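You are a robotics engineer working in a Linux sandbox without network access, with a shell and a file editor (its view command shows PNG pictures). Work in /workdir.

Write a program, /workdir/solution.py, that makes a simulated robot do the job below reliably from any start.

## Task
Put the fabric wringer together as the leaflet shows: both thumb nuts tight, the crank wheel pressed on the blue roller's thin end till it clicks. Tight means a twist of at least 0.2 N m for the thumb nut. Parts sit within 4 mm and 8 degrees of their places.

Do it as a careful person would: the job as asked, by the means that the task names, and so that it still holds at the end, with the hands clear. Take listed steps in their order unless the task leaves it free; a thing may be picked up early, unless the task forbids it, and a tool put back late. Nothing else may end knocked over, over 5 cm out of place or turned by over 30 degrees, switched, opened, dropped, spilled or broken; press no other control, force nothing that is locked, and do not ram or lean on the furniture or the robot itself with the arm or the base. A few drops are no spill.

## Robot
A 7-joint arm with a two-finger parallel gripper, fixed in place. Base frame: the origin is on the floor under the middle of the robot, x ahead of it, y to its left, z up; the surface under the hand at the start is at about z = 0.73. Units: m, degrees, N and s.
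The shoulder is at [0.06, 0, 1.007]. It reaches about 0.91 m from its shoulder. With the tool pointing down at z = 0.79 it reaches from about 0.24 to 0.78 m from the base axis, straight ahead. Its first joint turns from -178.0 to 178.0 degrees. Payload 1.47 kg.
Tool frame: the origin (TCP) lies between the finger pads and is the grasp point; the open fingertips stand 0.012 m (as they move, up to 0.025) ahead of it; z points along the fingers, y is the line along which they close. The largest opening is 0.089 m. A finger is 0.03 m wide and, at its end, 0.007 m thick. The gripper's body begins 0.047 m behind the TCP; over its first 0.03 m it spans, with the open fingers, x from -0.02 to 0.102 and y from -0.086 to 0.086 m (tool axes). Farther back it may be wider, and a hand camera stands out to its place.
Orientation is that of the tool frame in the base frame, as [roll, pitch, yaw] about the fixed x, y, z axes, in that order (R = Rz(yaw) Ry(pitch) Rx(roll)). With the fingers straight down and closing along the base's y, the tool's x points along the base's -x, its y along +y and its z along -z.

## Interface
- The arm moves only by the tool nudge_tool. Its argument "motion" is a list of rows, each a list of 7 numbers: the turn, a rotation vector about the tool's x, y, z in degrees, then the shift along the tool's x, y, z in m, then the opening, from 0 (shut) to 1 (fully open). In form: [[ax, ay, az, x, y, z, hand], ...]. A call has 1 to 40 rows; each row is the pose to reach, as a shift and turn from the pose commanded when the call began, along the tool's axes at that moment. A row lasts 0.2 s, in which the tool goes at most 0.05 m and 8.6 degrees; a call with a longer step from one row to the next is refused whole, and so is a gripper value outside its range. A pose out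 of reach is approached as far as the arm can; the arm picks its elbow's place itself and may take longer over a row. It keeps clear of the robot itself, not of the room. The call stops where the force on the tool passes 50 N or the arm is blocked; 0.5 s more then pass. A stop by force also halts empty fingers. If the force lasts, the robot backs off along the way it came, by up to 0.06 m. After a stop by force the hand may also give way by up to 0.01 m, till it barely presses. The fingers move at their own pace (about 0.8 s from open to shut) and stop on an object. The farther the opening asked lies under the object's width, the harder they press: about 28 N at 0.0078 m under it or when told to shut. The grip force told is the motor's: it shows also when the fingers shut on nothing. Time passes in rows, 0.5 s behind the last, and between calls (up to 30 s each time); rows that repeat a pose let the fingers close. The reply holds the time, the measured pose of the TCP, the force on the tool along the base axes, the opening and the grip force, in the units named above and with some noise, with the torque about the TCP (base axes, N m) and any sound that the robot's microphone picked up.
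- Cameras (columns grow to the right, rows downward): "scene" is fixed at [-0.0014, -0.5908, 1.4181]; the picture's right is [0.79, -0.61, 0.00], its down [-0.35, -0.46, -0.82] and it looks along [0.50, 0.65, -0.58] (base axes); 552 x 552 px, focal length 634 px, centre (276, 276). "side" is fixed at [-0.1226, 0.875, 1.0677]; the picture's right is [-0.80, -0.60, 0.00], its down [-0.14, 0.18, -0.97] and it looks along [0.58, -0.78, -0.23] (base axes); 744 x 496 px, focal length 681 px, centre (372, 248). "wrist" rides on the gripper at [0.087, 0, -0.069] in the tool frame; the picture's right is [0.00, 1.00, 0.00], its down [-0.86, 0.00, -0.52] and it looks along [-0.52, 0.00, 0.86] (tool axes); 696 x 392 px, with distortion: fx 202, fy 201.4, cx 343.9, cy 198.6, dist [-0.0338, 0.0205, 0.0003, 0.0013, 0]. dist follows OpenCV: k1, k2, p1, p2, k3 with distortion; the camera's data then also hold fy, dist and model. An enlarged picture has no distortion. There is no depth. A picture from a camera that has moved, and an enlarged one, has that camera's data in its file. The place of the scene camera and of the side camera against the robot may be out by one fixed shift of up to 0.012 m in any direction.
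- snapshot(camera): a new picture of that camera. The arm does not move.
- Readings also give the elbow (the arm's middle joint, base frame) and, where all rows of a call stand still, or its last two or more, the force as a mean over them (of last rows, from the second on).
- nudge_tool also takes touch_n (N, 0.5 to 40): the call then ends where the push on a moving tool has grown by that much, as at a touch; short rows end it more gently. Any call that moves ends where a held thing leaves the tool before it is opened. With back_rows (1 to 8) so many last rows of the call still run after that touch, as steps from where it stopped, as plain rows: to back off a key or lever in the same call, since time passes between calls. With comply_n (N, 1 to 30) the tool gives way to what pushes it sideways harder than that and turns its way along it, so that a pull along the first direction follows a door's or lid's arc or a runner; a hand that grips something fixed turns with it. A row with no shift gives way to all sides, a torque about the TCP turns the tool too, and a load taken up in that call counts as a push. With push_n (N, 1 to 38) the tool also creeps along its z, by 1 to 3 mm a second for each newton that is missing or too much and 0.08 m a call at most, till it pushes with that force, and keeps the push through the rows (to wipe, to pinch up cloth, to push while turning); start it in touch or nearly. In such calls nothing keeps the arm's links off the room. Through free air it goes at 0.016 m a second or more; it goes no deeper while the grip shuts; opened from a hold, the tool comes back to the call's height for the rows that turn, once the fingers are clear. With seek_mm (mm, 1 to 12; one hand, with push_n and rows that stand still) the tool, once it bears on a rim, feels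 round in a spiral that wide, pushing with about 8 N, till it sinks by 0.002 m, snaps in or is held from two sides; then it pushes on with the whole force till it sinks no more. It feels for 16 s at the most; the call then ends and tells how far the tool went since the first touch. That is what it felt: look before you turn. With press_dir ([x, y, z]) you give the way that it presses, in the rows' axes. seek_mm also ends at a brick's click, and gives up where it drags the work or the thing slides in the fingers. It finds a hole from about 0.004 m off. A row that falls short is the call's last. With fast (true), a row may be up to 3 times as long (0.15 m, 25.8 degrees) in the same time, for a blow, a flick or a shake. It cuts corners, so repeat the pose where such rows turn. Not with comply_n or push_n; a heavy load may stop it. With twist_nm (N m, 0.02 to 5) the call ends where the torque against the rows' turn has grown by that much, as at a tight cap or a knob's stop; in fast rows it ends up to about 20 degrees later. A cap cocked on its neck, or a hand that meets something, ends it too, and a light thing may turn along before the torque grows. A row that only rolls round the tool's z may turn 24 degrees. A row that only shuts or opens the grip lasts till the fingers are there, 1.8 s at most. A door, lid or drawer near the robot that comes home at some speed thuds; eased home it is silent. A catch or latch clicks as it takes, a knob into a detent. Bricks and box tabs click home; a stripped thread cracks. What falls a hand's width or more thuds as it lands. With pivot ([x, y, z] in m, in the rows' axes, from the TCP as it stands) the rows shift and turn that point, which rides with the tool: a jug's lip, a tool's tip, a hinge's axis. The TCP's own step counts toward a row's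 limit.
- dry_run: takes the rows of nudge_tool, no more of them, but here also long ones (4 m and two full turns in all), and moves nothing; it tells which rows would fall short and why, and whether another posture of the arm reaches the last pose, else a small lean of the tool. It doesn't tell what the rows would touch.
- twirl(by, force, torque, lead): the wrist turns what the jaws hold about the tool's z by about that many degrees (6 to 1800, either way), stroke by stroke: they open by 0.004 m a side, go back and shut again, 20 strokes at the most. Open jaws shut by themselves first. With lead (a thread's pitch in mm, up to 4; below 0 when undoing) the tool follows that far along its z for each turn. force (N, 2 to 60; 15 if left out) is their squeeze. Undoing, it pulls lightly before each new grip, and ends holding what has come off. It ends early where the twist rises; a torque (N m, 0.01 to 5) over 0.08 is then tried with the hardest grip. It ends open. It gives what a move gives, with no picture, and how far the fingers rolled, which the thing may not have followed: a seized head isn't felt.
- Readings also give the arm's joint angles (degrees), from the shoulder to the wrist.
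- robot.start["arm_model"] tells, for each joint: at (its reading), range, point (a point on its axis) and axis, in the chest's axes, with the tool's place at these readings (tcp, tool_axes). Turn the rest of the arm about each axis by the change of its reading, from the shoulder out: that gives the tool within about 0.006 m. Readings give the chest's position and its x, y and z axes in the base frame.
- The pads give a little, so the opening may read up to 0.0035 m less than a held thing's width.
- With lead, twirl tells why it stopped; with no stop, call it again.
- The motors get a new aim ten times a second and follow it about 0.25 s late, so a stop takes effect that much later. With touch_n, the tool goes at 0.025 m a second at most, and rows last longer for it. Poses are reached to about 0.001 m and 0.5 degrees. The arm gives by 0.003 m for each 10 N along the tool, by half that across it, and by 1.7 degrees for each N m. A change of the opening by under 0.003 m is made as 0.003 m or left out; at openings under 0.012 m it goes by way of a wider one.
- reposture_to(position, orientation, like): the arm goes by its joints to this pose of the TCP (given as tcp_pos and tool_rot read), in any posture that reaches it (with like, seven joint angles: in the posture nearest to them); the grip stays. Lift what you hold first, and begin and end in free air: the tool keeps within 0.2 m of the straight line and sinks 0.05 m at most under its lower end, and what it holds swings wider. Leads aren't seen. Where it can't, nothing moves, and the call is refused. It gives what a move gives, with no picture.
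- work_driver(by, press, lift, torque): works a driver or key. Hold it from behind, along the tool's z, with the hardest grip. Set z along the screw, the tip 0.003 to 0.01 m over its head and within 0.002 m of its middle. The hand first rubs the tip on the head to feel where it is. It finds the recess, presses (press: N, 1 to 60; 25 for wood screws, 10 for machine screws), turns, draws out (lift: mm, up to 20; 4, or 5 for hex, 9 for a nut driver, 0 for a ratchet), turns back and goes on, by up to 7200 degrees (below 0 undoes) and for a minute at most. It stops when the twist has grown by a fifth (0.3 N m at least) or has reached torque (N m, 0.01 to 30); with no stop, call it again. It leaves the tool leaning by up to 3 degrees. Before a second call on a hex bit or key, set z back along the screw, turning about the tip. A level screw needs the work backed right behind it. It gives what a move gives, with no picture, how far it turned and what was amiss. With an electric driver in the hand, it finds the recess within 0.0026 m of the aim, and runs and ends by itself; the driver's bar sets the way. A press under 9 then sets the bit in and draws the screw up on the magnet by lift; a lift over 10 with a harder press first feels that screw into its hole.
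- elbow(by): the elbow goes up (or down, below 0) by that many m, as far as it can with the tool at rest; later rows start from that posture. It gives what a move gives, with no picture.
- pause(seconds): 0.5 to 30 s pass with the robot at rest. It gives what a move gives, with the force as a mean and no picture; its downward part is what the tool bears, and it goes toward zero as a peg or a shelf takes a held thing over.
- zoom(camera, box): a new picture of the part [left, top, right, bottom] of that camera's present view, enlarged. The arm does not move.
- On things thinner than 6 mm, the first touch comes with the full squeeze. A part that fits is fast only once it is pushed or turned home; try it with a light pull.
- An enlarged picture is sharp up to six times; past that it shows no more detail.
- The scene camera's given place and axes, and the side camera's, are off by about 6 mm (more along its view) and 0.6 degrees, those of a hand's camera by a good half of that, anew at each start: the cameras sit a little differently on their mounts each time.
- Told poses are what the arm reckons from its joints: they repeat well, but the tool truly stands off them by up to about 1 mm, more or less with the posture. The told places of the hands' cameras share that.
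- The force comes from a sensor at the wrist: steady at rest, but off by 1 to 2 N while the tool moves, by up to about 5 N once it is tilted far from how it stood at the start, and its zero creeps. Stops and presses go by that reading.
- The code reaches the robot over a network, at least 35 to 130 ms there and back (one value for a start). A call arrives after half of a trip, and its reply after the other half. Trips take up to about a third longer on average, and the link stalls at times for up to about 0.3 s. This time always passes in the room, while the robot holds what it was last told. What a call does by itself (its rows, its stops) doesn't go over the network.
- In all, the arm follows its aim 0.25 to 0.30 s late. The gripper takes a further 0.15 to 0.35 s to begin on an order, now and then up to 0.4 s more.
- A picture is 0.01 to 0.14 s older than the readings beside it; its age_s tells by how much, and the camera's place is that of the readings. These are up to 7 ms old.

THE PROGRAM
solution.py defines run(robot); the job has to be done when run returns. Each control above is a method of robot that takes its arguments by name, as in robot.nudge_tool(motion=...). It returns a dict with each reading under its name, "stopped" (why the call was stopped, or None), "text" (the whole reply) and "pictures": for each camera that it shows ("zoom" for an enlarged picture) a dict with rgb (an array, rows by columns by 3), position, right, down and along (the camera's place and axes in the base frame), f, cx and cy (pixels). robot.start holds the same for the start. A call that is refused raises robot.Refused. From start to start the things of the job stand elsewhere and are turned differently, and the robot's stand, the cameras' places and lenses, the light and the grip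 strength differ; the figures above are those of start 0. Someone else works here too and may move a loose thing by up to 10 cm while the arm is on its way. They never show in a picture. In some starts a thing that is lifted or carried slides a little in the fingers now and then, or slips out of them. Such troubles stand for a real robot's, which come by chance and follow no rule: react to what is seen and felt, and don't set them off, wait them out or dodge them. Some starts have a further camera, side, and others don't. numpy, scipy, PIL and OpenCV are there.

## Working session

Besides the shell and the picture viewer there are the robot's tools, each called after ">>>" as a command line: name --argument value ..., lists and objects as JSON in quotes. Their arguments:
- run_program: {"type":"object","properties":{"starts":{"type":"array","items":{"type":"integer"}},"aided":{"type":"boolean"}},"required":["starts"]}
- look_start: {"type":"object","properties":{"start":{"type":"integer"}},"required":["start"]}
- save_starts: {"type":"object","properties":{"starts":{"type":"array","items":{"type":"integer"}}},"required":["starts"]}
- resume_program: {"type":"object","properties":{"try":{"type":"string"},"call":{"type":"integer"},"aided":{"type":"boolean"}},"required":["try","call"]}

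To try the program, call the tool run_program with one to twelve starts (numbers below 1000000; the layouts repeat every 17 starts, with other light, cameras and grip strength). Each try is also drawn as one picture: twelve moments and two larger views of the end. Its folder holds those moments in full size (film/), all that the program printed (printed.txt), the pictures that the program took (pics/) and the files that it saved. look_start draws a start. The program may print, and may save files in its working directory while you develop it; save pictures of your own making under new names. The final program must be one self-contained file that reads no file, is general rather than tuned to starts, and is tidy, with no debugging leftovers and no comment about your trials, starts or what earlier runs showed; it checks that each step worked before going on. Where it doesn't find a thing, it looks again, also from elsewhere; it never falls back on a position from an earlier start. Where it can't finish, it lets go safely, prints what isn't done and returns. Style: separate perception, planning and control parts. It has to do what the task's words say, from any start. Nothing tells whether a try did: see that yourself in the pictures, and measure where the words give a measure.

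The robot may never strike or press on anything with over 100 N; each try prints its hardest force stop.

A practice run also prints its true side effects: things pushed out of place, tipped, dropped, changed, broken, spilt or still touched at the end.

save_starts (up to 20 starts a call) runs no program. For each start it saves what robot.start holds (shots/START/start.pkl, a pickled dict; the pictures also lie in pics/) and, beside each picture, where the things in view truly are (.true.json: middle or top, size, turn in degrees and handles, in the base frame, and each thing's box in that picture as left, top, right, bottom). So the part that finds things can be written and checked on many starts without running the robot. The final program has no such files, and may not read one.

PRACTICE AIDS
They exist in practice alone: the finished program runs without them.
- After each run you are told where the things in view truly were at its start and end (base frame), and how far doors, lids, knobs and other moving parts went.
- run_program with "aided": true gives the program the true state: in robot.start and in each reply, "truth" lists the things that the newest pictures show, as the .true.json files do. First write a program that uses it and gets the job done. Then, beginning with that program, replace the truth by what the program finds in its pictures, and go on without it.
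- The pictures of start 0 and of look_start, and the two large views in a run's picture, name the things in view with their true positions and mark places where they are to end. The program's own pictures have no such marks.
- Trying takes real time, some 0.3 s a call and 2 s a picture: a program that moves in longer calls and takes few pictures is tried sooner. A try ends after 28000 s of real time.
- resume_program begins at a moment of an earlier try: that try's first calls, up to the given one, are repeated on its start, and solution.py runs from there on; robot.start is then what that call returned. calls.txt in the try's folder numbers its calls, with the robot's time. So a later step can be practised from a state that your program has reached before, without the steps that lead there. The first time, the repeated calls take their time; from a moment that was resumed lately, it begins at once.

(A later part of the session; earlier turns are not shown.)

```bash
cd /workdir && cat src/70_job.py
```

```text
class Assembly:
    """Fits the parts one by one, checks each, and tries again after a setback."""

    TRIES = 8
    OFFSETS = np.array([(0, 0), (0, 0), (0, 1), (0, -1), (1, 0), (-1, 0)]) * 2 * MM
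    ASIDE = 0.085  # a wide part hides the frame from the hand camera unless it is held this far off
    THREAD, PITCH, TIGHT = 6 * MM, 1 * MM, 0.35
    PAN_FLOOR = 4 * MM

    def __init__(self, robot):
        self.arm = Arm(robot)
        self.bench = Bench(TABLE_HEIGHT)
        camera = HandCamera(robot, self.arm.tool)
        self.planner = Planner(Kinematics(robot.start), self.bench, camera.told[:3, 3])
        self.hand = Hand(self.arm, self.planner)
        self.scout = Scout(self.hand, camera)
        self.plan, self.hold, self.origin = None, None, None
        self.aims, self.attempt, self.frame_checked, self.fallen_in = [], 0, False, False
        self.home = None

    def persist(self, name, action):
        """Does a thing, anew after each setback.  Returns whether it has worked in the end."""
        for self.attempt in range(1, self.TRIES + 1):
            try:
                if self.attempt > 1:
                    self.hand.rise()
                action()
                return True
            except (Setback, self.arm.robot.Refused) as setback:
                print(f"{name}: {setback}")
                self.take_note(setback)
        return False

    def take_note(self, setback):
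        """Notes that the hand has lost its part, or else the pose at which it has failed."""
        load = self.hand.load
        if load and (isinstance(setback, Dropped) or self.arm.width < load.kind.across / 2):
            self.fallen_in = self.bench.in_frame(Item(load.kind, self.arm.tool @ load.pose))
            self.hand.load = None
        else:
            self.planner.spurned += self.aims
        self.aims = []

    def get_ready(self):
        self.scout.calibrate(self.scout.find_frame())
        self.scout.touch_base()
        self.scout.survey(LONG_KINDS + SMALL_KINDS, least=3)
        self.bench.note_layout()

    # Taking and setting down

    def approach(self, item, plan):
        """Hovers over a part and looks.  Returns whether the plan still suits what it sees."""
        self.arm.opening = plan.opening
        outlook = self.hand.free_pose(hovering(plan.pick))
        if item.kind in SMALL_KINDS and self.planner.hidden(item, outlook):
            outlook = [*self.scout.vantages(item), outlook][0]
        before = item.pose
        self.scout.confirm(item, outlook)
        distance, angle = gap_between(before, item.pose)
        plan.pick = item.pose @ inverse(before) @ plan.pick
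        return distance < 8 * MM and angle < 7 and self.planner.suits(item, plan)

    def take(self, item, planning):
        """Picks a part up as a planning function says.  Returns whether there was a way."""
        for _ in range(4):
            plan = planning(item)
            if plan is None:
                return False
            self.aims = [plan.pick]
            if self.approach(item, plan):
                self.plan = plan
                if self.origin is None or not self.bench.in_frame(item):
                    self.origin = plan.pick @ inverse(plan.grip.pose)
                self.hand.grip(item, plan)
                self.hold = Hold(self.hand.load, *self.scout.look_at_load())
                self.hand.load = self.hold.load
                if self.hold.looks[1].merit < 0.4 and self.attempt <= 3:
                    self.bench.loose.append(item)
                    self.hand.let_go()
                    raise Setback("it doesn't lie in the fingers as it should")
                self.hand.move(shifted(self.arm.aim, 0.02 * Z), stride=0.007)
                return True
        raise Setback("the part doesn't keep still")

    def set_down(self, goal):
        """Puts the part that is in the fingers down at a pose on the mat."""
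        above = shifted(goal @ inverse(self.hand.load.pose), 0.04 * Z)
        self.hand.travel(self.hand.free_pose(above))
        self.hand.load, _ = self.hold.review(*self.scout.look_at_load())
        tool = goal @ inverse(self.hand.load.pose)
        self.hand.move(shifted(tool, (self.arm.aim[2, 3] - tool[2, 3]) * Z))
        if not self.arm.feel(shifted(tool, 0.012 * Z), 4):
            self.arm.feel(shifted(tool, -6 * MM * Z), 3, 0.002)
        self.bench.loose.append(Item(self.hand.load.kind, goal))
        self.hand.let_go()

    def fetch(self, step):
        """Gets a part for the step into the fingers, held so that it can go into its place."""
        kind = step.kind
        for _ in range(5):
            if not any(item.kind is kind for item in self.bench.loose):
                self.scout.search(kind)
            items = [item for item in self.bench.loose if item.kind is kind]
            if not items:
                raise Setback("it is nowhere to be seen")
            plans = {item: self.planner.plan_fitting(item, step) for item in items}
            item = min(items, key=lambda i: cost_of(plans[i]) - i.merit)
            if kind is WHEEL and (stance := self.planner.plan_turning(item, step)) is not None:
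                self.home = self.bench.frame if self.home is None else self.home
                self.turn_wringer(stance)
                continue
            if not plans[item] and not item.seen_closely:
                self.scout.inspect(item)
            if self.take(item, lambda i: self.planner.plan_fitting(i, step)):
                return
            if kind in SMALL_KINDS and self.take(item, self.planner.plan_shifting):
                self.plan.shifting = True
                self.set_down(self.plan.goal)
            elif dragging := self.planner.plan_dragging(item):
                self.aims = [dragging[0]]
                self.hand.drag(item, *dragging)
            else:
                self.scout.doubt(item)
                raise Setback("the hand can't get at it")
        raise Setback("it doesn't come to lie so that it can be fitted")

    # Fitting

    def tool_at(self, step, seat, rise):
        """The tool pose that holds the part that far out from its seat."""
        return self.bench.frame @ shifted(seat, rise * step.way) @ inverse(self.hand.load.pose)

    def rise_of(self, step, seat):
        """How far out from its seat the part in the fingers is."""
        where = inverse(self.bench.frame) @ self.arm.tool @ self.hand.load.pose
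        return (where[:3, 3] - seat[:3, 3]) @ step.way

    def watch_load(self, points=()):
        """Takes a picture of the load and the points.  A part that has slid is put back."""
        view, *holding = self.scout.look_at_load(points)
        self.hand.load, slid = self.hold.review(view, *holding)
        if slid and self.attempt <= 3:
            self.aims = []
            self.set_down(self.origin)
            raise Setback("it has slid in the fingers")
        return view

    def sight(self, step, seat):
        """Measures the frame and the part in the fingers in one picture."""
        view = self.watch_load(Item(step.kind, self.bench.frame @ seat).surroundings(0.05))
        if not self.scout.track_frame(view) and not self.frame_checked:
            self.aims = []
            self.set_down(self.origin)
            self.scout.refind_frame()
            self.frame_checked = True
            raise Setback("the frame didn't show where it was")

    def go_round(self, seat, tool):
        """Carries a small part low and beside the frame till it is abreast of its seat."""
        load, frame = self.hand.load, self.bench.frame
        x, y, _ = apply(inverse(frame) @ self.arm.tool, load.middle)
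        held = Item(load.kind, self.arm.tool @ load.pose)
        if not self.bench.in_frame(held) and x / seat[0, 3] < 0.8:
            abreast = apply(frame, (seat[0, 3], math.copysign(self.ASIDE, y), 0.03))
            stop = self.planner.within_reach(shifted(tool, abreast - apply(tool, load.middle)),
                                             self.hand.cloud())
            if stop is not None:
                self.hand.travel(stop)

    def aim_at(self, step, seat):
        """From over the frame: brings the part to just before its entry, with a look or two."""
        load, frame = self.hand.load, self.bench.frame
        start = max(step.entry, self.plan.drop) + 0.012
        near = self.tool_at(step, seat, start)
        lowest = apply(near @ load.pose, load.kind.skin)[:, 2].min()
        lookout = shifted(near, max(0, frame[2, 3] + FRAME.solid.bounds[1, 2] + 0.015 - lowest) * Z)
        if step.kind is WHEEL:
            lookout = self.tool_at(step, seat, start + 0.025)
        elif step.kind in (BAR, PAN):
            lookout = shifted(lookout, -self.ASIDE * turn(Z, crosswise(frame)) @ X)
        elif step.kind in SMALL_KINDS:
            self.go_round(seat, near)
        self.hand.travel(self.hand.free_pose(lookout))
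        self.sight(step, seat)
        near = self.tool_at(step, seat, start)
        over = pose(near[:3, 3] * (1, 1, 0) + self.arm.aim[:3, 3] * Z, self.arm.aim[:3, :3])
        self.hand.move(over, near, stride=0.01)
        if step.kind is BAR:
            self.watch_load()
        elif step.kind is not PAN:
            self.sight(step, seat)

    def line_up(self, step):
        """Chooses the way in for the part in the fingers, and aims.  Returns the seat."""
        plan, goals = self.plan, [self.bench.frame @ seat for seat in step.seats]
        _, goal, drop = self.planner.best_put(None, plan.grip, goals, step.drops)
        if goal is None:
            raise Setback("the hand can't get it to its place")
        plan.goal, plan.drop, self.aims = goal, drop, [shifted(goal @ plan.grip.pose, drop * Z)]
        seat = inverse(self.bench.frame) @ goal
        self.aim_at(step, seat)
        return seat

    def lower(self, step, seat, rise, newtons=4):
        """Goes straight on till the part is that far out from its seat, or meets something."""
        way = self.bench.frame[:3, :3] @ step.way
        target = shifted(self.arm.aim, (rise - self.rise_of(step, seat)) * way)
        self.arm.feel(target, newtons, 0.003)

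    def back_off(self, step, seat, rise):
        way = self.bench.frame[:3, :3] @ step.way
        self.hand.move(shifted(self.arm.aim, (rise - self.rise_of(step, seat)) * way), stride=0.005)

    def ease_in(self, step, seat, rise):
        """Takes the part in to a depth, guided by the edges.  Returns whether it got there."""
        self.lower(step, seat, rise)
        for newtons, seek in step.nudges:
            if self.rise_of(step, seat) > rise + step.slack:
                self.arm.push(self.bench.frame[:3, :3] @ -step.way, newtons, seek)
        return self.rise_of(step, seat) < rise + step.slack

    def enter(self, step, seat, stop):
        """Gets the part past its entry and on till it is that far out from its seat."""
        across = np.cross(step.way, Y), Y
        for number, offset in enumerate(self.OFFSETS):
            aimed, start = shifted(seat, offset @ across), max(step.entry, stop) + 5 * MM
            if number:
                self.aim_at(step, seat)
            self.hand.move(self.tool_at(step, aimed, start), stride=0.005)
            self.arm.true_up()
            stages = sorted({max(step.entry - 8 * MM - step.slack, stop), stop}, reverse=True)
            if all(self.ease_in(step, seat, rise) for rise in stages):
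                return
            self.back_off(step, seat, start)
        self.set_down(self.origin)
        self.frame_checked = False
        raise Setback("it doesn't go into its place")

    def pan_rides(self):
        """Feels whether the pan's floor is as high as it is when the pan rests on a rib."""
        height = self.scout.feel_floor() - self.PAN_FLOOR
        self.hand.rise()
        return 1.2 * MM < height < 8 * MM

    def bed_pan(self, step):
        """Slides a pan that rides on a rib, by the fingertips on its floor, till it drops in."""
        seat = Item(PAN, self.bench.frame @ step.seats[0])
        pan, radii = copy.copy(seat), [4 * MM, 6 * MM, 4 * MM]
        while self.pan_rides():
            self.bench.loose.append(pan)
            self.scout.inspect(pan)
            if not radii:
                raise Setback("it stays on a rib")
            self.bench.loose.remove(pan)
            way, radius = (seat.middle - pan.middle) * (1, 1, 0), radii.pop()
            circle = [way + radius * turn(Z, angle) @ unit(way) for angle in range(0, 361, 45)]
            self.scout.feel_floor()
            self.arm.rub(circle, 5)
            self.hand.rise()

    def tighten(self, seat):
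        """Turns the nut that sits on its stud down till it is tight."""
        load, self.hand.load, turned = self.hand.load, None, 0
        self.arm.set_opening(NUT.across + 8 * MM)
        for _ in range(5):
            left = max(0, self.THREAD - turned / 360 * self.PITCH)
            place = apply(self.bench.frame @ seat, left * Z + self.plan.grip.pose[:3, 3])
            self.hand.move(pose(place, downward(heading(self.arm.aim[:3, 0]))))
            rolled, tight = self.arm.twirl(1080, self.PITCH, self.TIGHT)
            turned += rolled
            if tight and turned / 360 * self.PITCH > self.THREAD / 2:
                return
            if tight:
                self.arm.twirl(-turned - 540, -self.PITCH)
                self.arm.set_opening(0)
                self.hand.load = load
                raise Setback("it binds before it is down")
        raise Setback("it doesn't come tight")

    def press_home(self, step, seat):
        """Pushes the wheel along the roller's thin end till it clicks, and evens out the play."""
        for newtons in (4, 6, 8, 10, 13):
            if not self.arm.clicked:
                self.lower(step, seat, -0.016, newtons)
        if not self.arm.clicked:
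            self.back_off(step, seat, step.entry + 4 * MM)
            raise Setback("it doesn't click")
        self.back_off(step, seat, 0)

    def leave(self, step, seat):
        """Lets go of a part in its place and gets clear of it; of the wheel, along its axis."""
        part = Item(step.kind, self.bench.frame @ seat)
        self.bench.loose.append(part)
        self.hand.let_go(0.06 * self.bench.frame[:3, 0] if step.kind is WHEEL else None)
        self.bench.loose.remove(part)

    def check(self, step, fallen_in):
        """Looks whether the part sits in its place; one caught on the way counts as loose."""
        merit, stray = self.scout.sight_fitted(step)
        if merit < 0.35 and not stray:
            self.scout.refind_frame()
            merit, stray = self.scout.sight_fitted(step)
        if stray:
            self.bench.loose.append(stray)
            self.scout.inspect(stray)
            seat = self.bench.frame @ step.seats[0]
            distance, angle = gap_between(stray.nearest_likeness(seat), seat)
            if distance > 3 * MM or angle > 7:
                raise Setback("it doesn't sit right")
            self.bench.loose.remove(stray)
        elif merit < 0.5:
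            self.scout.survey([step.kind], first=self.bench.frame[:3, 3])
            if merit < 0.35 or fallen_in or not self.bench.lacks(step.kind):
                raise Setback("it isn't in its place")
        self.bench.fitted.append((step.kind, step.seats[0]))
        self.origin, self.frame_checked = None, False

    def put_in(self, step):
        """Brings the part of a step from the table into its place and lets go of it."""
        if self.hand.load and self.attempt % 3 == 0:
            self.set_down(self.origin)
        elif self.hand.load and self.plan.shifting:
            self.set_down(self.plan.goal)
        if not self.hand.load:
            self.fetch(step)
        seat = self.line_up(step)
        if step.kind is WHEEL:
            self.arm.clicked = False
            self.enter(step, seat, step.entry - 8 * MM)
            self.press_home(step, seat)
        elif step.kind is NUT:
            self.enter(step, seat, self.THREAD)
            self.tighten(seat)
        else:
            self.enter(step, seat, self.plan.drop)
            if self.plan.drop == 0 and step.kind is not PAN:
                self.arm.push(-Z, 5)
        self.leave(step, seat)

    def fit(self, step):
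        """Fits and checks a part.  One that has fallen into the frame may be in its place."""
        fallen_in, self.fallen_in = self.fallen_in, False
        if not fallen_in or step.kind in (NUT, WHEEL):
            self.put_in(step)
        if step.kind is PAN:
            self.bed_pan(step)
        self.check(step, fallen_in)

    def turn_wringer(self, goal):
        """Slides the screwed-up wringer round on the mat by its top bar."""
        self.scout.refind_frame()
        handle = self.planner.wringer_handle(goal)
        self.hand.slide(self.bench.frame @ handle, goal @ handle, BAR.across)
        self.bench.frame = self.bench.on_mat(goal)
        self.scout.refind_frame()

    def turn_back(self):
        """Turns the wringer back as it stood, drawn in by the room that the wheel takes."""
        goal = self.home @ pose(-WHEEL_ROOM * X)
        self.turn_wringer(goal)
        distance, angle = gap_between(self.bench.frame, self.home)
        if distance > 0.045 or angle > 15:
            raise Setback("it doesn't stand as before")

    def put_away(self):
        """Sets down what is still in the fingers: where it came from, or else on a free spot."""
        load = self.hand.load
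        if load and self.attempt > 1:
            spot = self.bench.free_spots(Item(load.kind, self.origin), self.attempt)[-1]
            self.set_down(shifted(self.origin, (spot - self.origin)[:3, 3] * (1, 1, 0)))
        elif load:
            self.set_down(self.origin)

    def withdraw(self):
        """Takes the hand up and away from everything."""
        self.hand.rise()
        self.hand.travel(self.hand.free_pose(self.hand.aloft(self.arm.aim)))


def run(robot):
    assembly = Assembly(robot)
    fitted = assembly.bench.fitted
    if assembly.persist("frame", assembly.get_ready):
        for step in LEAFLET:
            if not assembly.persist(step.kind.name, functools.partial(assembly.fit, step)):
                break
    if len(fitted) == len(LEAFLET):
        print("The wringer is assembled.")
    else:
        print("Not fitted:", ", ".join(step.kind.name for step in LEAFLET[len(fitted):]))
    if not assembly.persist("hand", assembly.put_away):
        print("A part is still in the fingers.")
    elif assembly.home is not None and not assembly.persist("wringer", assembly.turn_back):
        print("The wringer isn't turned back.")
    assembly.persist("hand", assembly.withdraw)
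```

```bash
cd /workdir && cat src/50_arm.py src/52_move.py
```

```text
# ======================================================================================
# Control
# ======================================================================================

class Setback(Exception):
    """A step went wrong in a way that a fresh look and another try may mend."""


class Dropped(Setback):
    """The part has left the fingers."""

    def __init__(self):
        super().__init__("the part left the fingers")


class Arm:
    """Moves the tool by poses in the base frame and keeps the latest readings."""

    GIVE = 0.3 * MM

    def __init__(self, robot):
        self.robot, self.clicked = robot, False
        self._read(robot.start)
        self.aim = self.tool
        self.opening = self.width

    def _read(self, reply):
        rotation = Rotation.from_euler("xyz", reply["tool_rot"], degrees=True).as_matrix()
        self.tool = pose(reply["tcp_pos"], rotation)
        self.joints = np.array(reply["joint angles"])
        self.force = np.array(reply.get("mean force") or reply["ft_force"])
        self.torque = np.array(reply["wrist_torque"])
        self.width = reply["grip_width"]
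        self.text = reply["text"]
        heard = [line for line in self.text.splitlines() if line.startswith("heard")]
        self.clicked |= any("snap" in line or "click" in line for line in heard)

    def _rows(self, poses):
        """The poses as rows of a motion, whose turns run on past half a turn."""
        rows, turned, opening = [], np.zeros(3), min(1, self.opening / FULL_OPENING)
        for step in (inverse(self.aim) @ p for p in poses):
            short = rotation_vector(step[:3, :3])
            turned = min(short, short - 360 * unit(short), key=lambda v: np.linalg.norm(v - turned))
            rows.append([*turned.tolist(), *step[:3, 3].tolist(), opening])
        return rows

    def _track(self, expected):
        """Keeps the commanded pose in step with the measured one, past the arm's small scatter."""
        shift = self.tool[:3, 3] - expected[:3, 3]
        lean = rotation_vector(self.tool[:3, :3] @ expected[:3, :3].T)
        slack = 0.8 * MM + 0.3 * MM * np.linalg.norm(self.force)
        shift -= np.clip(shift, -slack, slack)
        lean -= np.clip(lean, -0.5, 0.5)
        rotation = turn(lean, np.linalg.norm(lean)) @ expected[:3, :3]
        self.aim = pose(expected[:3, 3] + shift, rotation)

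    def follow(self, waypoints, stride=0.04, swing=8.0, hold=0, **options):
        """Goes through the poses.  Returns whether a touch or a block has stopped it."""
        poses = between([self.aim, *waypoints], stride, swing)[1:]
        poses += poses[-1:] * hold
        while poses:
            count = 1
            while count < min(40, len(poses)) and gap_between(self.aim, poses[count])[1] < 165:
                count += 1
            batch, poses = poses[:count], poses[count:]
            reply = self.robot.nudge_tool(motion=self._rows(batch), **options)
            self._read(reply)
            why = reply["stopped"] or ""
            if "as much as was asked" in why:
                self._track(self._nearest_on([self.aim, *batch]))
                return True
            if why or "out of reach" in self.text:
                self._halt(why)
                return True
            self._track(batch[-1])
        return False

    def _halt(self, why):
        """Takes the arm's pose as its aim after a call that has ended early."""
        self.aim = self.tool
        if "left the tool" in why:
            raise Dropped

    def _nearest_on(self, poses):
        fine = between(poses, 0.2 * MM, 0.3)
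        places = np.array([p[:3, 3] + 0.03 * p[:3, 0] for p in fine])
        here = self.tool[:3, 3] + 0.03 * self.tool[:3, 0]
        return fine[np.linalg.norm(places - here, axis=1).argmin()]

    def move(self, *waypoints, **options):
        """A move through free air, which nothing ought to stop."""
        if self.follow(waypoints, **options):
            raise Setback("the arm stopped short")

    def feel(self, target, newtons, stride=0.005):
        """A slow move that ends at a touch.  Returns whether it touched."""
        return self.follow([target], stride=stride, touch_n=newtons)

    def push(self, direction, newtons, seek=0):
        """Presses on with a steady force, and gives way to the sides or feels round for a hole."""
        before, manner = self.force, {"seek_mm": seek / MM} if seek else {"comply_n": 1}
        reply = self.robot.nudge_tool(motion=self._rows([self.aim] * 4), push_n=newtons,
                                      press_dir=(direction @ self.aim[:3, :3]).tolist(), **manner)
        self._read(reply)
        self._halt(reply["stopped"] or "")
        pressing = max(0, (before - self.force) @ direction)
        self.aim = shifted(self.tool, self.GIVE * pressing * direction)

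    def rub(self, offsets, newtons):
        """Slides the fingertips through level offsets while they press down with a steady force."""
        start, stride = self.aim, 1.5 * MM
        waypoints = [start, *(shifted(start, offset) for offset in offsets)]
        while len(poses := [start] * 6 + between(waypoints, stride, 1)) > 40:
            stride *= 1.2
        self._read(self.robot.nudge_tool(motion=self._rows(poses), push_n=newtons))
        self.aim = self.tool

    def true_up(self):
        """Takes out most of the small miss between the commanded pose and the measured one."""
        miss = np.clip(self.aim[:3, 3] - self.tool[:3, 3], -MM, MM)
        self.follow([shifted(self.aim, 0.7 * miss)])

    def set_opening(self, opening):
        self.opening = max(0.0, opening)
        self.follow([self.aim])

    def reaches(self, waypoints):
        """Whether the arm, from its present posture, gets through the poses."""
        stride, swing = 0.05, 12.0
        while len(poses := between([self.aim, *waypoints], stride, swing)[1:]) > 40:
            stride, swing, waypoints = stride * 1.3, swing * 1.3, waypoints[::-2][::-1]
        return "every row is in reach" in self.robot.dry_run(motion=self._rows(poses))["text"]

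    def reposture(self, target, joints):
        """Goes to a pose by way of the joints.  Returns whether there was a way."""
        angles = Rotation.from_matrix(target[:3, :3]).as_euler("xyz", degrees=True)
        try:
            reply = self.robot.reposture_to(position=target[:3, 3].tolist(),
                                            orientation=angles.tolist(), like=joints.tolist())
        except self.robot.Refused:
            return False
        self._read(reply)
        self._track(target)
        if reply["stopped"]:
            self._halt(reply["stopped"])
            raise Setback("the arm stopped short")
        return True

    def rest(self):
        """Stands still for a moment, for a steady reading of the force."""
        self._read(self.robot.pause(seconds=0.5))

    def twirl(self, degrees, pitch, torque=None):
        """Screws what is between the fingers.  Returns how far, and if the torque was reached."""
        limit = {"torque": torque} if torque else {}
        reply = self.robot.twirl(by=float(np.clip(degrees, -1800, 1800)), lead=pitch / MM, **limit)
        self._read(reply)
        self.aim, self.opening = self.tool, self.width
        return abs(reply["fingers rolled"]), "rose to the torque" in (reply["stopped"] or "")


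class Hand:
    """Takes the hand, and the part in it, through free air and up to things."""

    EASING = 4 * MM  # the arm's give, lifted by this much, takes about 13 N off a heavy thing

    def __init__(self, arm, planner):
        self.arm, self.planner = arm, planner
        self.load = None

    def body(self):
        return hand_solid(round(self.arm.width, 4)), self.arm.tool

    def bodies(self):
        """The hand and its load, as things that hide others."""
        loads = [(self.load.kind.room, self.arm.tool @ self.load.pose)] if self.load else []
        return [self.body(), *loads]

    def cloud(self):
        """Points on the hand and its load, in the tool frame."""
        points = hand_skin(round(max(self.arm.width, self.arm.opening), 3))
        if self.load:
            points = np.vstack([points, apply(self.load.pose, self.load.kind.skin)])
        return points

    def move(self, *waypoints, stride=0.04):
        self.arm.move(*waypoints, stride=min(stride, 0.03) if self.load else stride, hold=1)
        if self.load and self.arm.width < self.load.kind.across / 2:
            raise Dropped

    def free_pose(self, tool):
        """The nearest pose that is clear of all things and within reach."""
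        free = self.planner.within_reach(tool, self.cloud())
        if free is None:
            raise Setback("a place is out of reach")
        return free

    def _path(self, end):
        joints, strain = self.planner.kinematics.postures([end])
        if not np.isfinite(strain[0]):
            raise Setback("a place is out of reach")
        return self.planner.path(self.arm.aim, self.arm.joints, end, joints[0], self.cloud())

    def aloft(self, tool):
        """The same turn of the tool, high up where the arm can swing freely."""
        shoulder = self.planner.kinematics.shoulder
        outward = unit((tool[:3, 3] - shoulder) * (1, 1, 0))
        above = (shoulder + 0.15 * tool[:3, 2]) * (1, 1, 0) + (self.planner.bench.height + 0.32) * Z
        options = [pose(above + radius * outward, tool[:3, :3])
                   for radius in (0.42, 0.5, 0.34, 0.58)]
        return options[np.isfinite(self.planner.kinematics.postures(options)[1]).argmax()]

    def climb(self):
        """Goes high up, over whatever lies on the way.

        Where the tool can't keep its turn on the way up, the whole arm lifts from the shoulder.
        """
        here, joints, shoulder = self.arm.aim, self.arm.joints, self.planner.kinematics.shoulder
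        top = self.aloft(here)
        if self.arm.follow(self.planner.path(here, joints, top, joints, self.cloud())):
            arm = shifted(self.arm.aim, -shoulder)
            lift = math.degrees((top - self.arm.aim)[2, 3] / np.linalg.norm(arm[:3, 3]))
            self.arm.follow([shifted(spin(np.cross(arm[:3, 3], Z), angle) @ arm, shoulder)
                             for angle in np.arange(0, max(lift, 1), 3)])

    def swing(self, end):
        """Goes by the arm's joints, from high up, to a pose that is high up too."""
        here = self.arm.aim[:3, 3]
        plain = self.aloft(pose(here, downward(heading(here - self.planner.kinematics.shoulder))))
        joints, strain = self.planner.kinematics.postures([end, plain])
        if not np.isfinite(strain[0]):
            raise Setback("a place is out of reach")
        if not self.arm.reposture(end, joints[0]):
            if not self.arm.reposture(plain, joints[1]):
                self.arm.follow([plain])
            if not self.arm.reposture(end, joints[0]):
                raise Setback("the arm finds no way to change its posture")

    def travel(self, end):
        """Goes to a pose over everything between; changes the arm's posture if it has to."""
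        path = self._path(end)
        if not self.arm.reaches(path):
            self.climb()
            self.swing(self.aloft(end))
            path = self._path(end)
        self.move(*path)

    def rise(self):
        """Goes up till it is clear of all things."""
        above = self.planner.cleared(self.arm.aim, self.cloud())
        if above[2, 3] > self.arm.aim[2, 3]:
            free = self.planner.within_reach(self.arm.aim, self.cloud())
            straight = free is None or np.hypot(*(free - above)[:2, 3]) > MM
            self.arm.follow([above if straight else free], stride=0.02)

    def let_go(self, away=None):
        """Opens the fingers a little and draws them back, by a given shift or along themselves."""
        self.load = None
        self.arm.set_opening(self.arm.width + RELEASE + 0.5 * MM)
        away = -0.02 * self.arm.aim[:3, 2] if away is None else away
        self.arm.follow([shifted(self.arm.aim, away)], stride=0.007)
        self.rise()

    def descend(self, tool):
        """Comes straight down on a pose from free air.  Returns whether it has met something."""
        self.travel(self.free_pose(shifted(tool, 0.03 * Z)))
        self.move(shifted(tool, (self.arm.aim[2, 3] - tool[2, 3]) * Z))
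        return self.arm.feel(tool, 4)

    def drag(self, item, tool, way):
        """Draws a part along the table, with the shut fingers pressing on its top."""
        self.arm.opening = 0.0
        if (not self.descend(shifted(tool, 8 * MM * Z))
                and self.arm.feel(shifted(tool, -0.018 * Z), 3, 0.003)):
            self.arm.follow([shifted(self.arm.aim, -MM * Z)])
            self.arm.feel(shifted(self.arm.aim, way), 10, 0.004)
            item.pose = shifted(item.pose, 0.75 * way)
        item.seen_closely = False
        self.rise()

    def slide(self, start, end, width):
        """Grips a heavy thing, takes some of its weight and slides it to another tool pose."""
        self.arm.opening = width + 0.016
        if self.descend(start):
            raise Setback("the fingers met something on the way down")
        self.arm.set_opening(0)
        if abs(self.arm.width - width) < 4 * MM:
            square, end = self.arm.width, shifted(end, self.EASING * Z)
            way = np.sign(rotation_vector(start[:3, :3].T @ end[:3, :3])[2])
            self.arm.follow([shifted(start, self.EASING * Z)])
            if not self.arm.follow([end], stride=0.004, swing=3):
                self.arm.follow([end @ spin(Z, way * skew(square, self.arm.width))], swing=3)
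            self.arm.follow([shifted(self.arm.aim, -self.EASING * Z)])
        self.let_go()

    def grip(self, item, plan):
        """Lowers the fingers round a part and closes them."""
        self.descend(plan.pick)
        if self.arm.tool[2, 3] > plan.pick[2, 3] + 2.5 * MM:
            raise Setback("the fingers met something on the way down")
        self.arm.set_opening(0)
        if not -4 * MM < self.arm.width - plan.grip.width < 2 * MM:
            self.arm.set_opening(plan.opening)
            raise Setback("the fingers didn't close on the part")
        missed = apply(inverse(self.arm.tool), plan.pick[:3, 3]) * (1, 0, 1)
        self.load = Item(item.kind, shifted(inverse(plan.grip.pose), missed))
        self.planner.bench.loose.remove(item)
```

```bash
cd /workdir && cat src/60_scout.py src/34_measure.py
```

```text
# ======================================================================================
# The job
# ======================================================================================

TABLE_HEIGHT = 0.73


class Scout:
    """Takes the hand camera to where things can be seen, and keeps the bench up to date."""

    # Where to look for parts: how far behind the frame, and how far to its left.
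    STATIONS = [(-0.06, -0.27), (-0.08, 0), (-0.06, 0.27), (0.05, 0.15), (0.05, -0.15),
                (-0.22, -0.15), (-0.22, 0.15), (-0.05, 0.5), (-0.05, -0.5)]

    def __init__(self, hand, camera):
        self.hand, self.arm, self.camera = hand, hand.arm, camera
        self.planner, self.bench = hand.planner, hand.planner.bench
        self.shoulder = self.planner.kinematics.shoulder
        self.doubted = []

    def look(self, points):
        return self.camera.look(self.arm.tool, points)

    def look_around(self, centre, radius):
        return self.look(centre + radius * np.array([X, Y, -X, -Y]) @ self.arm.tool[:3, :3].T)

    def look_at_load(self, points=()):
        """A view of the load and the points, the tool's pose, and what may hide the load."""
        tool = self.arm.tool
        view = self.look([*apply(tool, self.hand.load.surroundings(0.012)), *points])
        return view, tool, [self.hand.body(), *self.bench.wringer()]

    def on_bench(self, azimuth, radius):
        """The point of the mat's plane at that azimuth and distance from the shoulder."""
        return self.shoulder * (1, 1, 0) + radius * turn(Z, azimuth) @ X + self.bench.height * Z

    def stand(self, point, yaw, distance, aside=15, lean=0):
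        tool = viewpoint(self.camera, point, yaw, distance, aside, lean)
        self.hand.travel(self.hand.free_pose(tool))

    def screens(self, without=None):
        """All that may hide a part from the hand camera."""
        return [*self.hand.bodies(), *self.bench.wringer(), (ARROW_PATCHES, self.bench.frame),
                *(item.body for item in self.bench.loose if item is not without)]

    # The frame

    def frame_near(self, centre, span):
        """The frame's pose, if it shows around a point from where the hand stands."""
        centre = centre * (1, 1, 0) + self.bench.height * Z
        view = self.look_around(centre + 0.05 * Z, span / 2)
        found = sifted(find(view, [FRAME], centre, span + 0.1, self.hand.bodies()))
        return found[0].pose if found else None

    def find_frame(self):
        """Looks over the table from high up till it has seen the frame."""
        first = heading(self.arm.tool[:3, 3] - self.shoulder)
        for azimuth in np.clip(first + np.array([0, 45, -45, 90, -90]), -130, 130):
            centre = self.on_bench(azimuth, 0.45)
            self.hand.swing(viewpoint(self.camera, centre, azimuth, 0.46, 20, 15))
            view = self.look_around(centre, 1.0)
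            green, table = view.colours["green"], view.colours["table"]
            for spot in colour_spots(view, FRAME, green, table, centre, 1.4)[:2]:
                self.stand(spot, heading(spot - self.shoulder), 0.37, 20, 15)
                frame = self.frame_near(spot, 0.4)
                if frame is not None:
                    return frame
        raise Setback("the frame is nowhere to be seen")

    def calibrate(self, frame):
        """Looks at the frame from three sides, to learn the camera's mount and the frame's pose."""
        looks = []
        for yaw in crosswise(frame) + np.array([75, 0, -75]):
            self.stand(frame[:3, 3], yaw, 0.34, 12)
            view = self.look(Item(FRAME, frame).surroundings(0.02))
            looks.append((view, self.hand.body()))
        frame = self.camera.calibrate(looks, frame)
        if frame is None:
            raise Setback("the frame doesn't show as expected")
        self.bench.place_frame(frame, frame[2, 3])

    def feel_floor(self):
        """Sets the fingertips down in the frame's middle; returns how high over its base."""
        frame, height = self.bench.frame, BASE_PLATE[5] * MM + fingertip(0.02)
        touch = pose(apply(frame, height * Z), downward(crosswise(frame)))
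        self.arm.opening = 0.02
        self.hand.travel(shifted(touch, 0.18 * Z))
        if not (self.arm.feel(shifted(touch, 0.02 * Z), 5)
                or self.arm.feel(shifted(touch, -0.02 * Z), 3, 0.003)):
            raise Setback("the frame isn't where it was seen")
        return self.arm.tool[2, 3] - touch[2, 3]

    def touch_base(self):
        """Feels for the frame's base plate, which tells the height that the pictures leave open."""
        error = self.feel_floor()
        self.hand.move(shifted(self.arm.aim, 0.18 * Z))
        self.camera.lower(-error)
        self.bench.place_frame(self.bench.frame, self.bench.height + error)

    def fit_frame(self, view, guess, spread, reach, added=()):
        """The frame fitted to a view; added are (kind, seat) pairs taken to be fitted too."""
        fitted = [*self.bench.fitted, *added]
        capped = any(kind is BAR for kind, _ in fitted)
        seen = Item(CAPPED_FRAME if capped else FRAME, self.bench.on_mat(guess))
        for reach in (reach, 2 * MM):
            parts = [(kind.room, seen.pose @ at) for kind, at in fitted if kind is not BAR]
            seen = refine(seen, [view], spread, reach, [[*self.hand.bodies(), *parts]])
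        seen.merit += 0.08 * capped
        return seen

    def track_frame(self, view, added=()):
        """Measures the frame's pose anew.  Returns False if it fails to show where it ought to."""
        frame, spread = self.bench.frame, (4, 4, 1, 0, 0, 0.05)
        seen = self.fit_frame(view, frame, spread, 4 * MM, added)
        if seen.share < 0.08:
            return True
        for offset in (Y, -Y, X, -X) if seen.merit < 0.7 else ():
            other = self.fit_frame(view, frame @ pose(2 * MM * offset), spread, 2 * MM, added)
            if other.merit > seen.merit + 0.05:
                seen = other
        if seen.merit > 0.44:
            self.bench.frame = seen.pose
        return seen.merit > 0.44

    def refind_frame(self):
        """Looks for a frame that may have been moved, from one side after another."""
        frame = self.bench.frame
        near = frames_under_bar if self.bench.capped else frames_near
        for yaw in crosswise(frame) + np.array([0, 35, -35]):
            self.stand(frame[:3, 3], yaw, 0.40, 15, 10)
            view = self.look_around(frame[:3, 3], 0.24)
            seen = max((self.fit_frame(view, guess, (7, 7, 1, 0, 0, 3), 7 * MM)
                        for guess in [frame, *near(view, frame)]), key=lambda i: i.merit)
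            if seen.merit > 0.5:
                self.bench.frame = seen.pose
                return
        raise Setback("the frame is nowhere to be seen")

    # The loose parts

    def record(self, found):
        """Adds what has been found to the known parts, with little trust where there was doubt."""
        found = sifted(found)
        for item in found:
            doubts = sum(np.hypot(*(item.middle - other.middle)[:2]) < 0.02
                         for other in self.doubted if other.kind is item.kind)
            if doubts:
                item.merit = min(item.merit, 0.4 + 0.01 / doubts)
        self.bench.take_in(found)

    def note(self, view, kinds, centre, span):
        """Records the parts that a view shows on the table, the large ones first."""
        for group in ([k for k in kinds if k in LONG_KINDS], [k for k in kinds if k is WHEEL],
                      [k for k in kinds if k in SMALL_KINDS and k is not WHEEL]):
            known = [*self.hand.bodies(), *self.bench.wringer(),
                     *(i.body for i in self.bench.loose
                       if i.merit > 0.55 and i.kind.solid.radius > 0.035 and i.kind not in group)]
            self.record(find(view, group, centre, span, known))

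    def survey(self, kinds, least=0, first=None):
        """Looks down from one station after another till enough parts of these kinds are known."""
        frame, outward = self.bench.frame[:3, 3], self.bench.outward
        stations = list(frame + np.array(self.STATIONS) @ (outward, np.cross(Z, outward)))
        sought = [kind for kind in LONG_KINDS if kind in kinds]
        sought += [kind for kind in SMALL_KINDS if self.bench.wanted(kind)]
        for item in self.bench.loose:
            item.stale = item.kind in sought
        for count, centre in enumerate(stations if first is None else [first, *stations]):
            if count >= least and not any(self.bench.lacks(kind) for kind in kinds):
                return
            yaw = heading(outward + unit((centre - self.shoulder) * (1, 1, 0)) / 2)
            tool = self.planner.within_reach(viewpoint(self.camera, centre, yaw, 0.42, 15, 15),
                                             self.hand.cloud())
            if tool is not None:
                self.hand.travel(tool)
                self.note(self.look_around(centre, 0.22), sought, centre, 0.8)

    def search_wringer(self, kind):
        """Looks from both sides for a small part that has fallen into the wringer or onto it."""
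        frame = self.bench.frame
        for side in ENDS:
            point = apply(frame, side * 0.04 * Y)
            self.stand(point, crosswise(frame), 0.32, 5)
            view = self.look(Item(FRAME, frame).surroundings(0.02))
            centres = [frame[:3, 3] * (1, 1, 0) + level * Z for level in self.bench.levels()]
            self.record([item for centre in centres
                         for item in find(view, [kind], centre, 0.3, self.screens(), props=PROPS)
                         if self.bench.bears(item)])

    def search(self, kind):
        """Looks for a part where the hand is, then all over the table, then in the wringer."""
        self.survey([kind], first=self.bench.on_mat(self.arm.tool)[:3, 3])
        if kind in SMALL_KINDS and self.bench.lacks(kind):
            self.search_wringer(kind)

    def doubt(self, item):
        """Forgets a part; whatever is seen in its place again will be the last choice."""
        self.bench.loose.remove(item)
        self.doubted.append(item)

    def share_seen(self, item, tool):
        """How much of an item the wringer leaves to be seen from a pose of the tool."""
        return Sighting.of(self.camera.at(tool), *item.body, screens=self.bench.wringer()).share

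    def ranked(self, options):
        """The tool poses of (cost, pose) pairs that the arm reaches, the best first."""
        costs, tools = zip(*options)
        costs = self.planner.efforts(tools, 0.02) / 4 + costs
        return [tools[index] for index in np.argsort(costs) if np.isfinite(costs[index])]

    def beside(self, item, outlook):
        """Tool poses near an outlook that give a second view of an item, the best first."""
        cloud, options = self.hand.cloud(), []
        for offset, cost in ((0.075 * Y, 0), (-0.075 * Y, 0), (-0.08 * X, 0.3)):
            tool = shifted(outlook, outlook[:3, :3] @ offset * (1, 1, 0))
            tool = self.planner.cleared(tool, cloud)
            cost += 2 * gap_between(tool, self.arm.tool)[0] + 4 * (tool - outlook)[2, 3]
            options.append((cost - 3 * self.share_seen(item, tool), tool))
        return self.ranked(options)

    def confirm(self, item, outlook):
        """Measures a loose part from an outlook and from beside it; forgets it if it's gone."""
        views, screens = [], []
        for tool in [*self.beside(item, outlook)[:1], outlook]:
            self.hand.travel(tool)
            views.append(self.look(item.surroundings(0.025)))
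            screens.append(self.screens(item))
        props = PROPS if self.bench.in_frame(item) else ()
        seen = locate(item, views, screens, self.bench.level_under(item), props)
        if seen is None or seen.kind is not item.kind:
            self.doubt(item)
            self.bench.take_in([seen] if seen else [])
            raise Setback("it isn't where it was seen")
        item.pose, item.merit = seen.nearest_likeness(item.pose), max(seen.merit, 0.9)
        item.seen_closely = True
        for other in self.bench.loose:
            if other is not item:
                self.touch_up(other, views[-1])

    def touch_up(self, item, view):
        """Corrects the pose of a loose part that happens to show well in a view."""
        if view.shows(view.project(item.surroundings(0))).all():
            again = refine(item, [view], (2, 2, 0.5, 0, 0, 4), 3 * MM, [self.screens(item)])
            if again.merit > 0.6 and again.share > 0.7:
                item.pose = again.pose

    def vantages(self, item):
        """Tool poses from which much of a part in or by the wringer shows, the best first."""
        cloud, here, options = self.hand.cloud(), heading(self.arm.tool[:3, 0]), []
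        middle = self.bench.frame[:3, 3] * (1, 1, 0) + item.middle * Z
        if item.kind in LONG_KINDS:
            yaws = heading(item.anchor()[:3, 1]) + np.array([0, -25, 25, 180, 155, 205])
            stands = itertools.product(yaws, (0,), (26, 10, -3))
        else:
            stands = itertools.product(here + np.array([0, 90, -90, 180]), (0, 0.7), (15,))
        for yaw, inward, aside in stands:
            point = item.middle + inward * (middle - item.middle)
            tool = self.planner.cleared(viewpoint(self.camera, point, yaw, 0.22, aside), cloud)
            cost = abs(wrap(yaw - here)) / 300 + inward / 10 - aside / 200
            options.append((cost - 2 * self.share_seen(item, tool), tool))
        return self.ranked(options)

    def inspect(self, item):
        """Measures a loose part from where it shows well."""
        self.confirm(item, [*self.vantages(item), self.arm.aim][0])

    def sight_fitted(self, step):
        """How surely the part of a step shows in its seat, and where else it seems to be caught."""
        kind, seat, looks = step.kind, step.seats[0], []
        for tool in self.vantages(Item(kind, self.bench.frame @ seat))[:3]:
            self.hand.travel(tool)
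            view = self.look(Item(kind, self.bench.frame @ seat).surroundings(0.04))
            self.track_frame(view, [(kind, seat)])
            frame, screens = self.bench.frame, [*self.hand.bodies(), *self.bench.wringer()]
            seated = recognise(Item(kind, frame @ seat), view, screens, step.play)
            amiss = max((recognise(Item(kind, frame @ at), view, screens, (2, 2, 1.5, 3, 3, 3))
                         for at in step.mishaps()), key=lambda item: item.merit)
            looks.append((seated, amiss))
            lead = sum(seated.merit + 0.12 - amiss.merit for seated, amiss in looks)
            if seated.merit > 0.6 and lead > 0:
                break
        seated, amiss = (max(items, key=lambda item: item.merit) for items in zip(*looks))
        return seated.merit, amiss if lead < 0 and amiss.merit > 0.55 else None


def depths(item, view):
    """The poses, higher and lower, at which an item would look about the same in a view."""
    ray = view.eye[:3, 3] - item.middle
    return [shifted(item.pose, ray / ray[2] * rise * MM) for rise in (0, -9, -4, 6, 14)]


def variations(item):
    """Poses around an item's: gloss and shadows mislead, and a long part may be propped up."""
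    if item.kind in SMALL_KINDS:
        flipped = item.anchor() @ HALF_TURN @ inverse(item.anchor()) @ item.pose
        return [shifted(start, distance * MM * turn(Z, yaw) @ X) for distance in (3.5, 7)
                for start in (item.pose, flipped) for yaw in range(0, 360, 60)]
    anchor, rolls = item.anchor(), (0,) if item.kind.round else (0, -18, 18)
    return [anchor @ spin(Y, pitch) @ spin(X, roll) @ inverse(anchor) @ item.pose
            for roll in rolls for pitch in (-6, 6, -13, 13, 0)]


def locate(item, views, screens, height, props=()):
    """What truly lies about where an item was seen, from close views of it; or None."""
    small, best = item.kind in SMALL_KINDS, None
    kinds = [k for k in SMALL_KINDS if k.colour == item.kind.colour] if small else [item.kind]
    centre, span = item.middle * (1, 1, 0) + height * Z, 2 * item.kind.solid.radius + 0.06
    guesses = [(guess, view) for view, hiding in zip(views, screens)
               for guess in find(view, kinds, centre, span, hiding, [item], props)
               if guess.merit > 0.4 and np.linalg.norm(guess.middle - item.middle) < 0.03]
    guesses.sort(key=lambda pair: -pair[0].merit)

    def improve(kind, starts, spread, enough=0.82):
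        nonlocal best
        for start in starts:
            if best is None or best.merit < enough:
                seen = refine(Item(kind, start), views, spread, (3 if small else 6) * MM, screens)
                seen.merit *= np.mean([min(1, 0.3 + coloured_share(view, seen, hiding))
                                       for view, hiding in zip(views, screens)])
                if best is None or seen.merit > best.merit + 0.03:
                    best = seen

    if not guesses:
        return None
    usual = (3, 3, 3, 4, 4, 8) if small else (5, 5, 4, 0, 0, 3)
    for guess, view in guesses[:6]:
        improve(guess.kind, depths(guess, view), usual)
    improve(best.kind, variations(best), (3, 3, 3, 8, 8, 8) if small else (6, 6, 8, 4, 4, 3))
    if best.kind is BLOCK:
        improve(BLOCK, [best.pose @ PEG_OVER], usual, enough=1)
    return settled(best, views, screens, height) if best.merit > 0.35 else None


def settled(item, views, screens, height):
    """A part fitted again as lying flat on the mat or the table, if that is about how it lies."""
    down, small = item.pose[:3, :3].T @ -Z, item.kind in SMALL_KINDS
    flat = down * (1, 1, 0) if item.kind.round and abs(down[2]) < 0.7 else np.round(down)
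    if angle_between(down, flat) > (9 if small else 2) or np.abs(flat).sum() > 1.5:
        return item
    rotation = item.pose[:3, :3] @ aligning(flat, down)
    level = pose(item.middle - rotation @ item.kind.solid.middle, rotation)
    sunk = height - apply(level, item.kind.skin)[:, 2].min()
    if small and sunk > MAT / 2:
        sunk -= MAT
    resting = abs(sunk) < (3.5 if small else 5) * MM
    ray = views[-1].eye[:3, 3] - item.middle
    guess = Item(item.kind, shifted(level, sunk * resting * ray / ray[2]))
    found = refine(guess, views, (2, 2, 0 if resting else 2, 0, 0, 5), 2 * MM, screens)
    return Item(item.kind, found.pose, item.merit)


def coloured_share(view, item, screens):
    """How much of what ought to show of an item has its colour."""
    inner = cv2.erode(view.silhouette(item.body), np.ones((3, 3)))
    pixels = np.argwhere(inner)
    pixels = pixels[::1 + len(pixels) // 3000]
    rays = np.c_[(pixels[:, ::-1] + 0.5 - view.centre) / view.focal, np.ones(len(pixels))]
    depths = []
    for solid, where in [item.body, *screens]:
        local = inverse(where) @ view.eye
        depths.append(solid.cast(local[:3, 3], rays @ local[:3, :3].T)[0])
    shown = pixels[np.isfinite(depths[0]) & (np.argmin(depths, axis=0) == 0)]
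    return float(view.colours[item.kind.colour][tuple(shown.T)].sum() / max(len(shown), 1))


def recognise(item, view, screens, spread):
    """An item that may be partly hidden, fitted to a view and judged by edges and colour."""
    seen = refine(item, [view], spread, 3 * MM, [screens])
    seen.merit = math.sqrt(seen.merit * coloured_share(view, seen, screens))
    return seen


def in_fingers(view, load, tool, screens, spread, start=(0, 0, 0)):
    """A held part fitted to a view, in the tool frame, from a start shifted in x, z and tilt."""
    pads = pose((fingertip(load.kind.across) - 5 * MM) * Z)
    x, z, tilt = start
    unknown = Unknown(pads @ pose((x * MM, 0, z * MM), turn(Y, tilt)), spread)
    sighting = Sighting.of(view, load.kind.solid, tool, unknown, inverse(pads) @ load.pose,
                           screens=screens)
    fit([sighting], 3 * MM)
    return Item(load.kind, unknown.pose @ inverse(pads) @ load.pose, sighting.support())


class Hold:
    """How a part lay in the fingers when they had just closed, for telling later if it has slid.

    At that moment its height is known.  Later, one picture shows well that it has slid, but
    hardly whether along the fingers or across them.
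    """

    RESTING, STEADY = (2.5, 0.6, 0.2, 0.3, 0.3, 1), (0.15, 0.3, 0.1, 0, 0, 0.2)
    FREE = (3, 0.3, 3, 0.3, 4, 0.3)

    def __init__(self, load, view, tool, screens):
        self.load = in_fingers(view, load, tool, screens, self.RESTING)
        self.looks = [self.load, in_fingers(view, self.load, tool, screens, self.FREE)]

    def review(self, view, tool, screens):
        """The part as it lies in the fingers now, and whether it had better be gripped anew.

        Of a long part only the slide along its length counts: its end lies under the camera, and
        the rest is felt.  The pan mirrors too much for a picture to tell even that.  The wheel
        finds its way by feel.
        """
        steady = [in_fingers(view, look, tool, screens, self.STEADY) for look in self.looks]
        merit = max(seen.merit for seen in steady)
        if merit < 0.8 and self.load.kind is not PAN:
            starts = itertools.product((0, 4, -4), (0, 4, -4), (0, -6, 6))
            free = max((in_fingers(view, self.load, tool, screens, self.FREE, s) for s in starts),
                       key=lambda seen: round(seen.merit, 1))
            if free.merit > merit + 0.15:
                if free.kind in LONG_KINDS:
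                    slide = (free.middle - self.load.middle) * X
                    return Item(free.kind, shifted(self.load.pose, slide), free.merit), False
                if free.kind is WHEEL:
                    return free if free.merit > 0.8 else steady[0], False
                if min(self._seeming_slide(view, tool, screens, look, free)
                       for look in self.looks) > 1.3 * MM:
                    return free, True
        return steady[0], False

    @staticmethod
    def _seeming_slide(view, tool, screens, before, after):
        """How far the part's edges have moved as the camera sees them."""
        sighting = Sighting.of(view, before.kind.solid, tool @ before.pose, screens=screens)
        points, pixels, normals = sighting.trace()
        moved = view.project(apply(tool @ after.pose, sighting.points)) - pixels
        return (np.abs((moved * normals).sum(axis=1)) * points[:, 2] / view.focal).max(initial=0)


def frames_near(view, frame):
    """Poses around a former one at which the frame's green shows best, whatever is fitted in it."""
    rim = [(x, e * 50, 14) for e in ENDS for x in range(-90, 31, 12)]
    rim += [(a * 105, e * y, z) for a in ENDS for e in ENDS for y, z in ((33, 75), (45, 64))] * 2
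    around = [(x, e * 70, 0) for e in ENDS for x in range(-110, 111, 22)]
    around += [(e * 135, y, 0) for e in ENDS for y in (-50, -30, 30, 50)]
    weights = np.r_[np.full(len(rim), 1 / len(rim)), np.full(len(around), -0.6 / len(around))]
    green = cv2.GaussianBlur(view.colours["green"], (0, 0), 3 * MM * view.scale(frame[:3, 3]))
    shifts = np.array(list(itertools.product(*[range(-120, 121, 5)] * 2, [0]))) * MM
    found = []
    for yaw in range(-45, 46, 3):
        turned = frame @ spin(Z, yaw)
        pixels = view.project(apply(turned, np.array(rim + around) * MM) + shifts[:, None])
        merits = cv2.remap(green, pixels.astype(np.float32), None, cv2.INTER_LINEAR) @ weights
        found.append((merits.max(), shifted(turned, shifts[merits.argmax()])))
    best = [where for _, where in sorted(found, key=lambda f: -f[0])[:3]]
    return [where @ pose(slide * MM * X) for where in best for slide in (0, -8, 8, -16, 16)]


def frames_under_bar(view, frame):
    """Poses around a former one at which the frame would stand under something like its top bar."""
    bars = long_guesses(view, BAR, view.colours["wood"], (frame @ BAR_SEAT)[:3, 3], 0.55)
    return [Item(BAR, bar).nearest_likeness(frame) @ inverse(BAR_SEAT) for bar in bars]


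class HandCamera:
    """Takes enlarged pictures with the wrist camera and learns where it truly sits on the hand."""

    def __init__(self, robot, tool):
        self.robot = robot
        self.lens = View(robot.start["pictures"]["wrist"])
        self.told = inverse(tool) @ self.lens.told
        self.mount, self.balance = np.eye(4), None

    def at(self, tool):
        """The whole camera as it stands at a pose of the tool."""
        return Camera(tool @ self.told @ inverse(self.mount), self.lens.focal, self.lens.centre,
                      self.lens.size)

    def look(self, tool, points):
        """An enlarged picture that holds the points, as far as the camera sees them."""
        size = self.lens.size
        pixels = np.clip(self.at(tool).project(points), 0, size)
        low, high = pixels.min(axis=0), pixels.max(axis=0)
        half = size / 2 * np.clip(((high - low + 6) / size).max(), 1 / 6, 0.999)
        middle = np.clip((low + high) / 2, half + 0.1, size - half - 0.1)
        box = np.concatenate([middle - half, middle + half])
        picture = self.robot.zoom(camera="wrist", box=box.tolist())["pictures"]["zoom"]
        view = View(picture, self.mount, self.balance)
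        self.balance = view.balance
        return view

    def calibrate(self, looks, frame):
        """Learns the mount from (view, hand) pairs that show the frame; returns its pose."""
        mount = Unknown(np.eye(4), (4, 4, 4, 0.5, 0.5, 0.5))
        place = Unknown(frame, (6, 6, 4, 0, 0, 2))
        sightings = []
        for view, hand in looks:
            slack = Unknown(frame, (0.3, 0.3, 0.3, 0.03, 0.03, 0.03))
            sightings.append(Sighting(view, FRAME.solid, mount, inverse(view.told), slack,
                                      inverse(frame), place, screens=[hand]))
        for reach in (12, 9, 15, 9):
            for span in (reach, reach, 3):
                fit(sightings, span * MM)
            if min(sighting.support() for sighting in sightings) > 0.6:
                self.mount = mount.pose
                return place.pose
        return None

    def lower(self, distance):
        """Corrects the mount by a distance along the fingers."""
        eye = shifted(self.told @ inverse(self.mount), distance * Z)
        self.mount = inverse(eye) @ self.told
```

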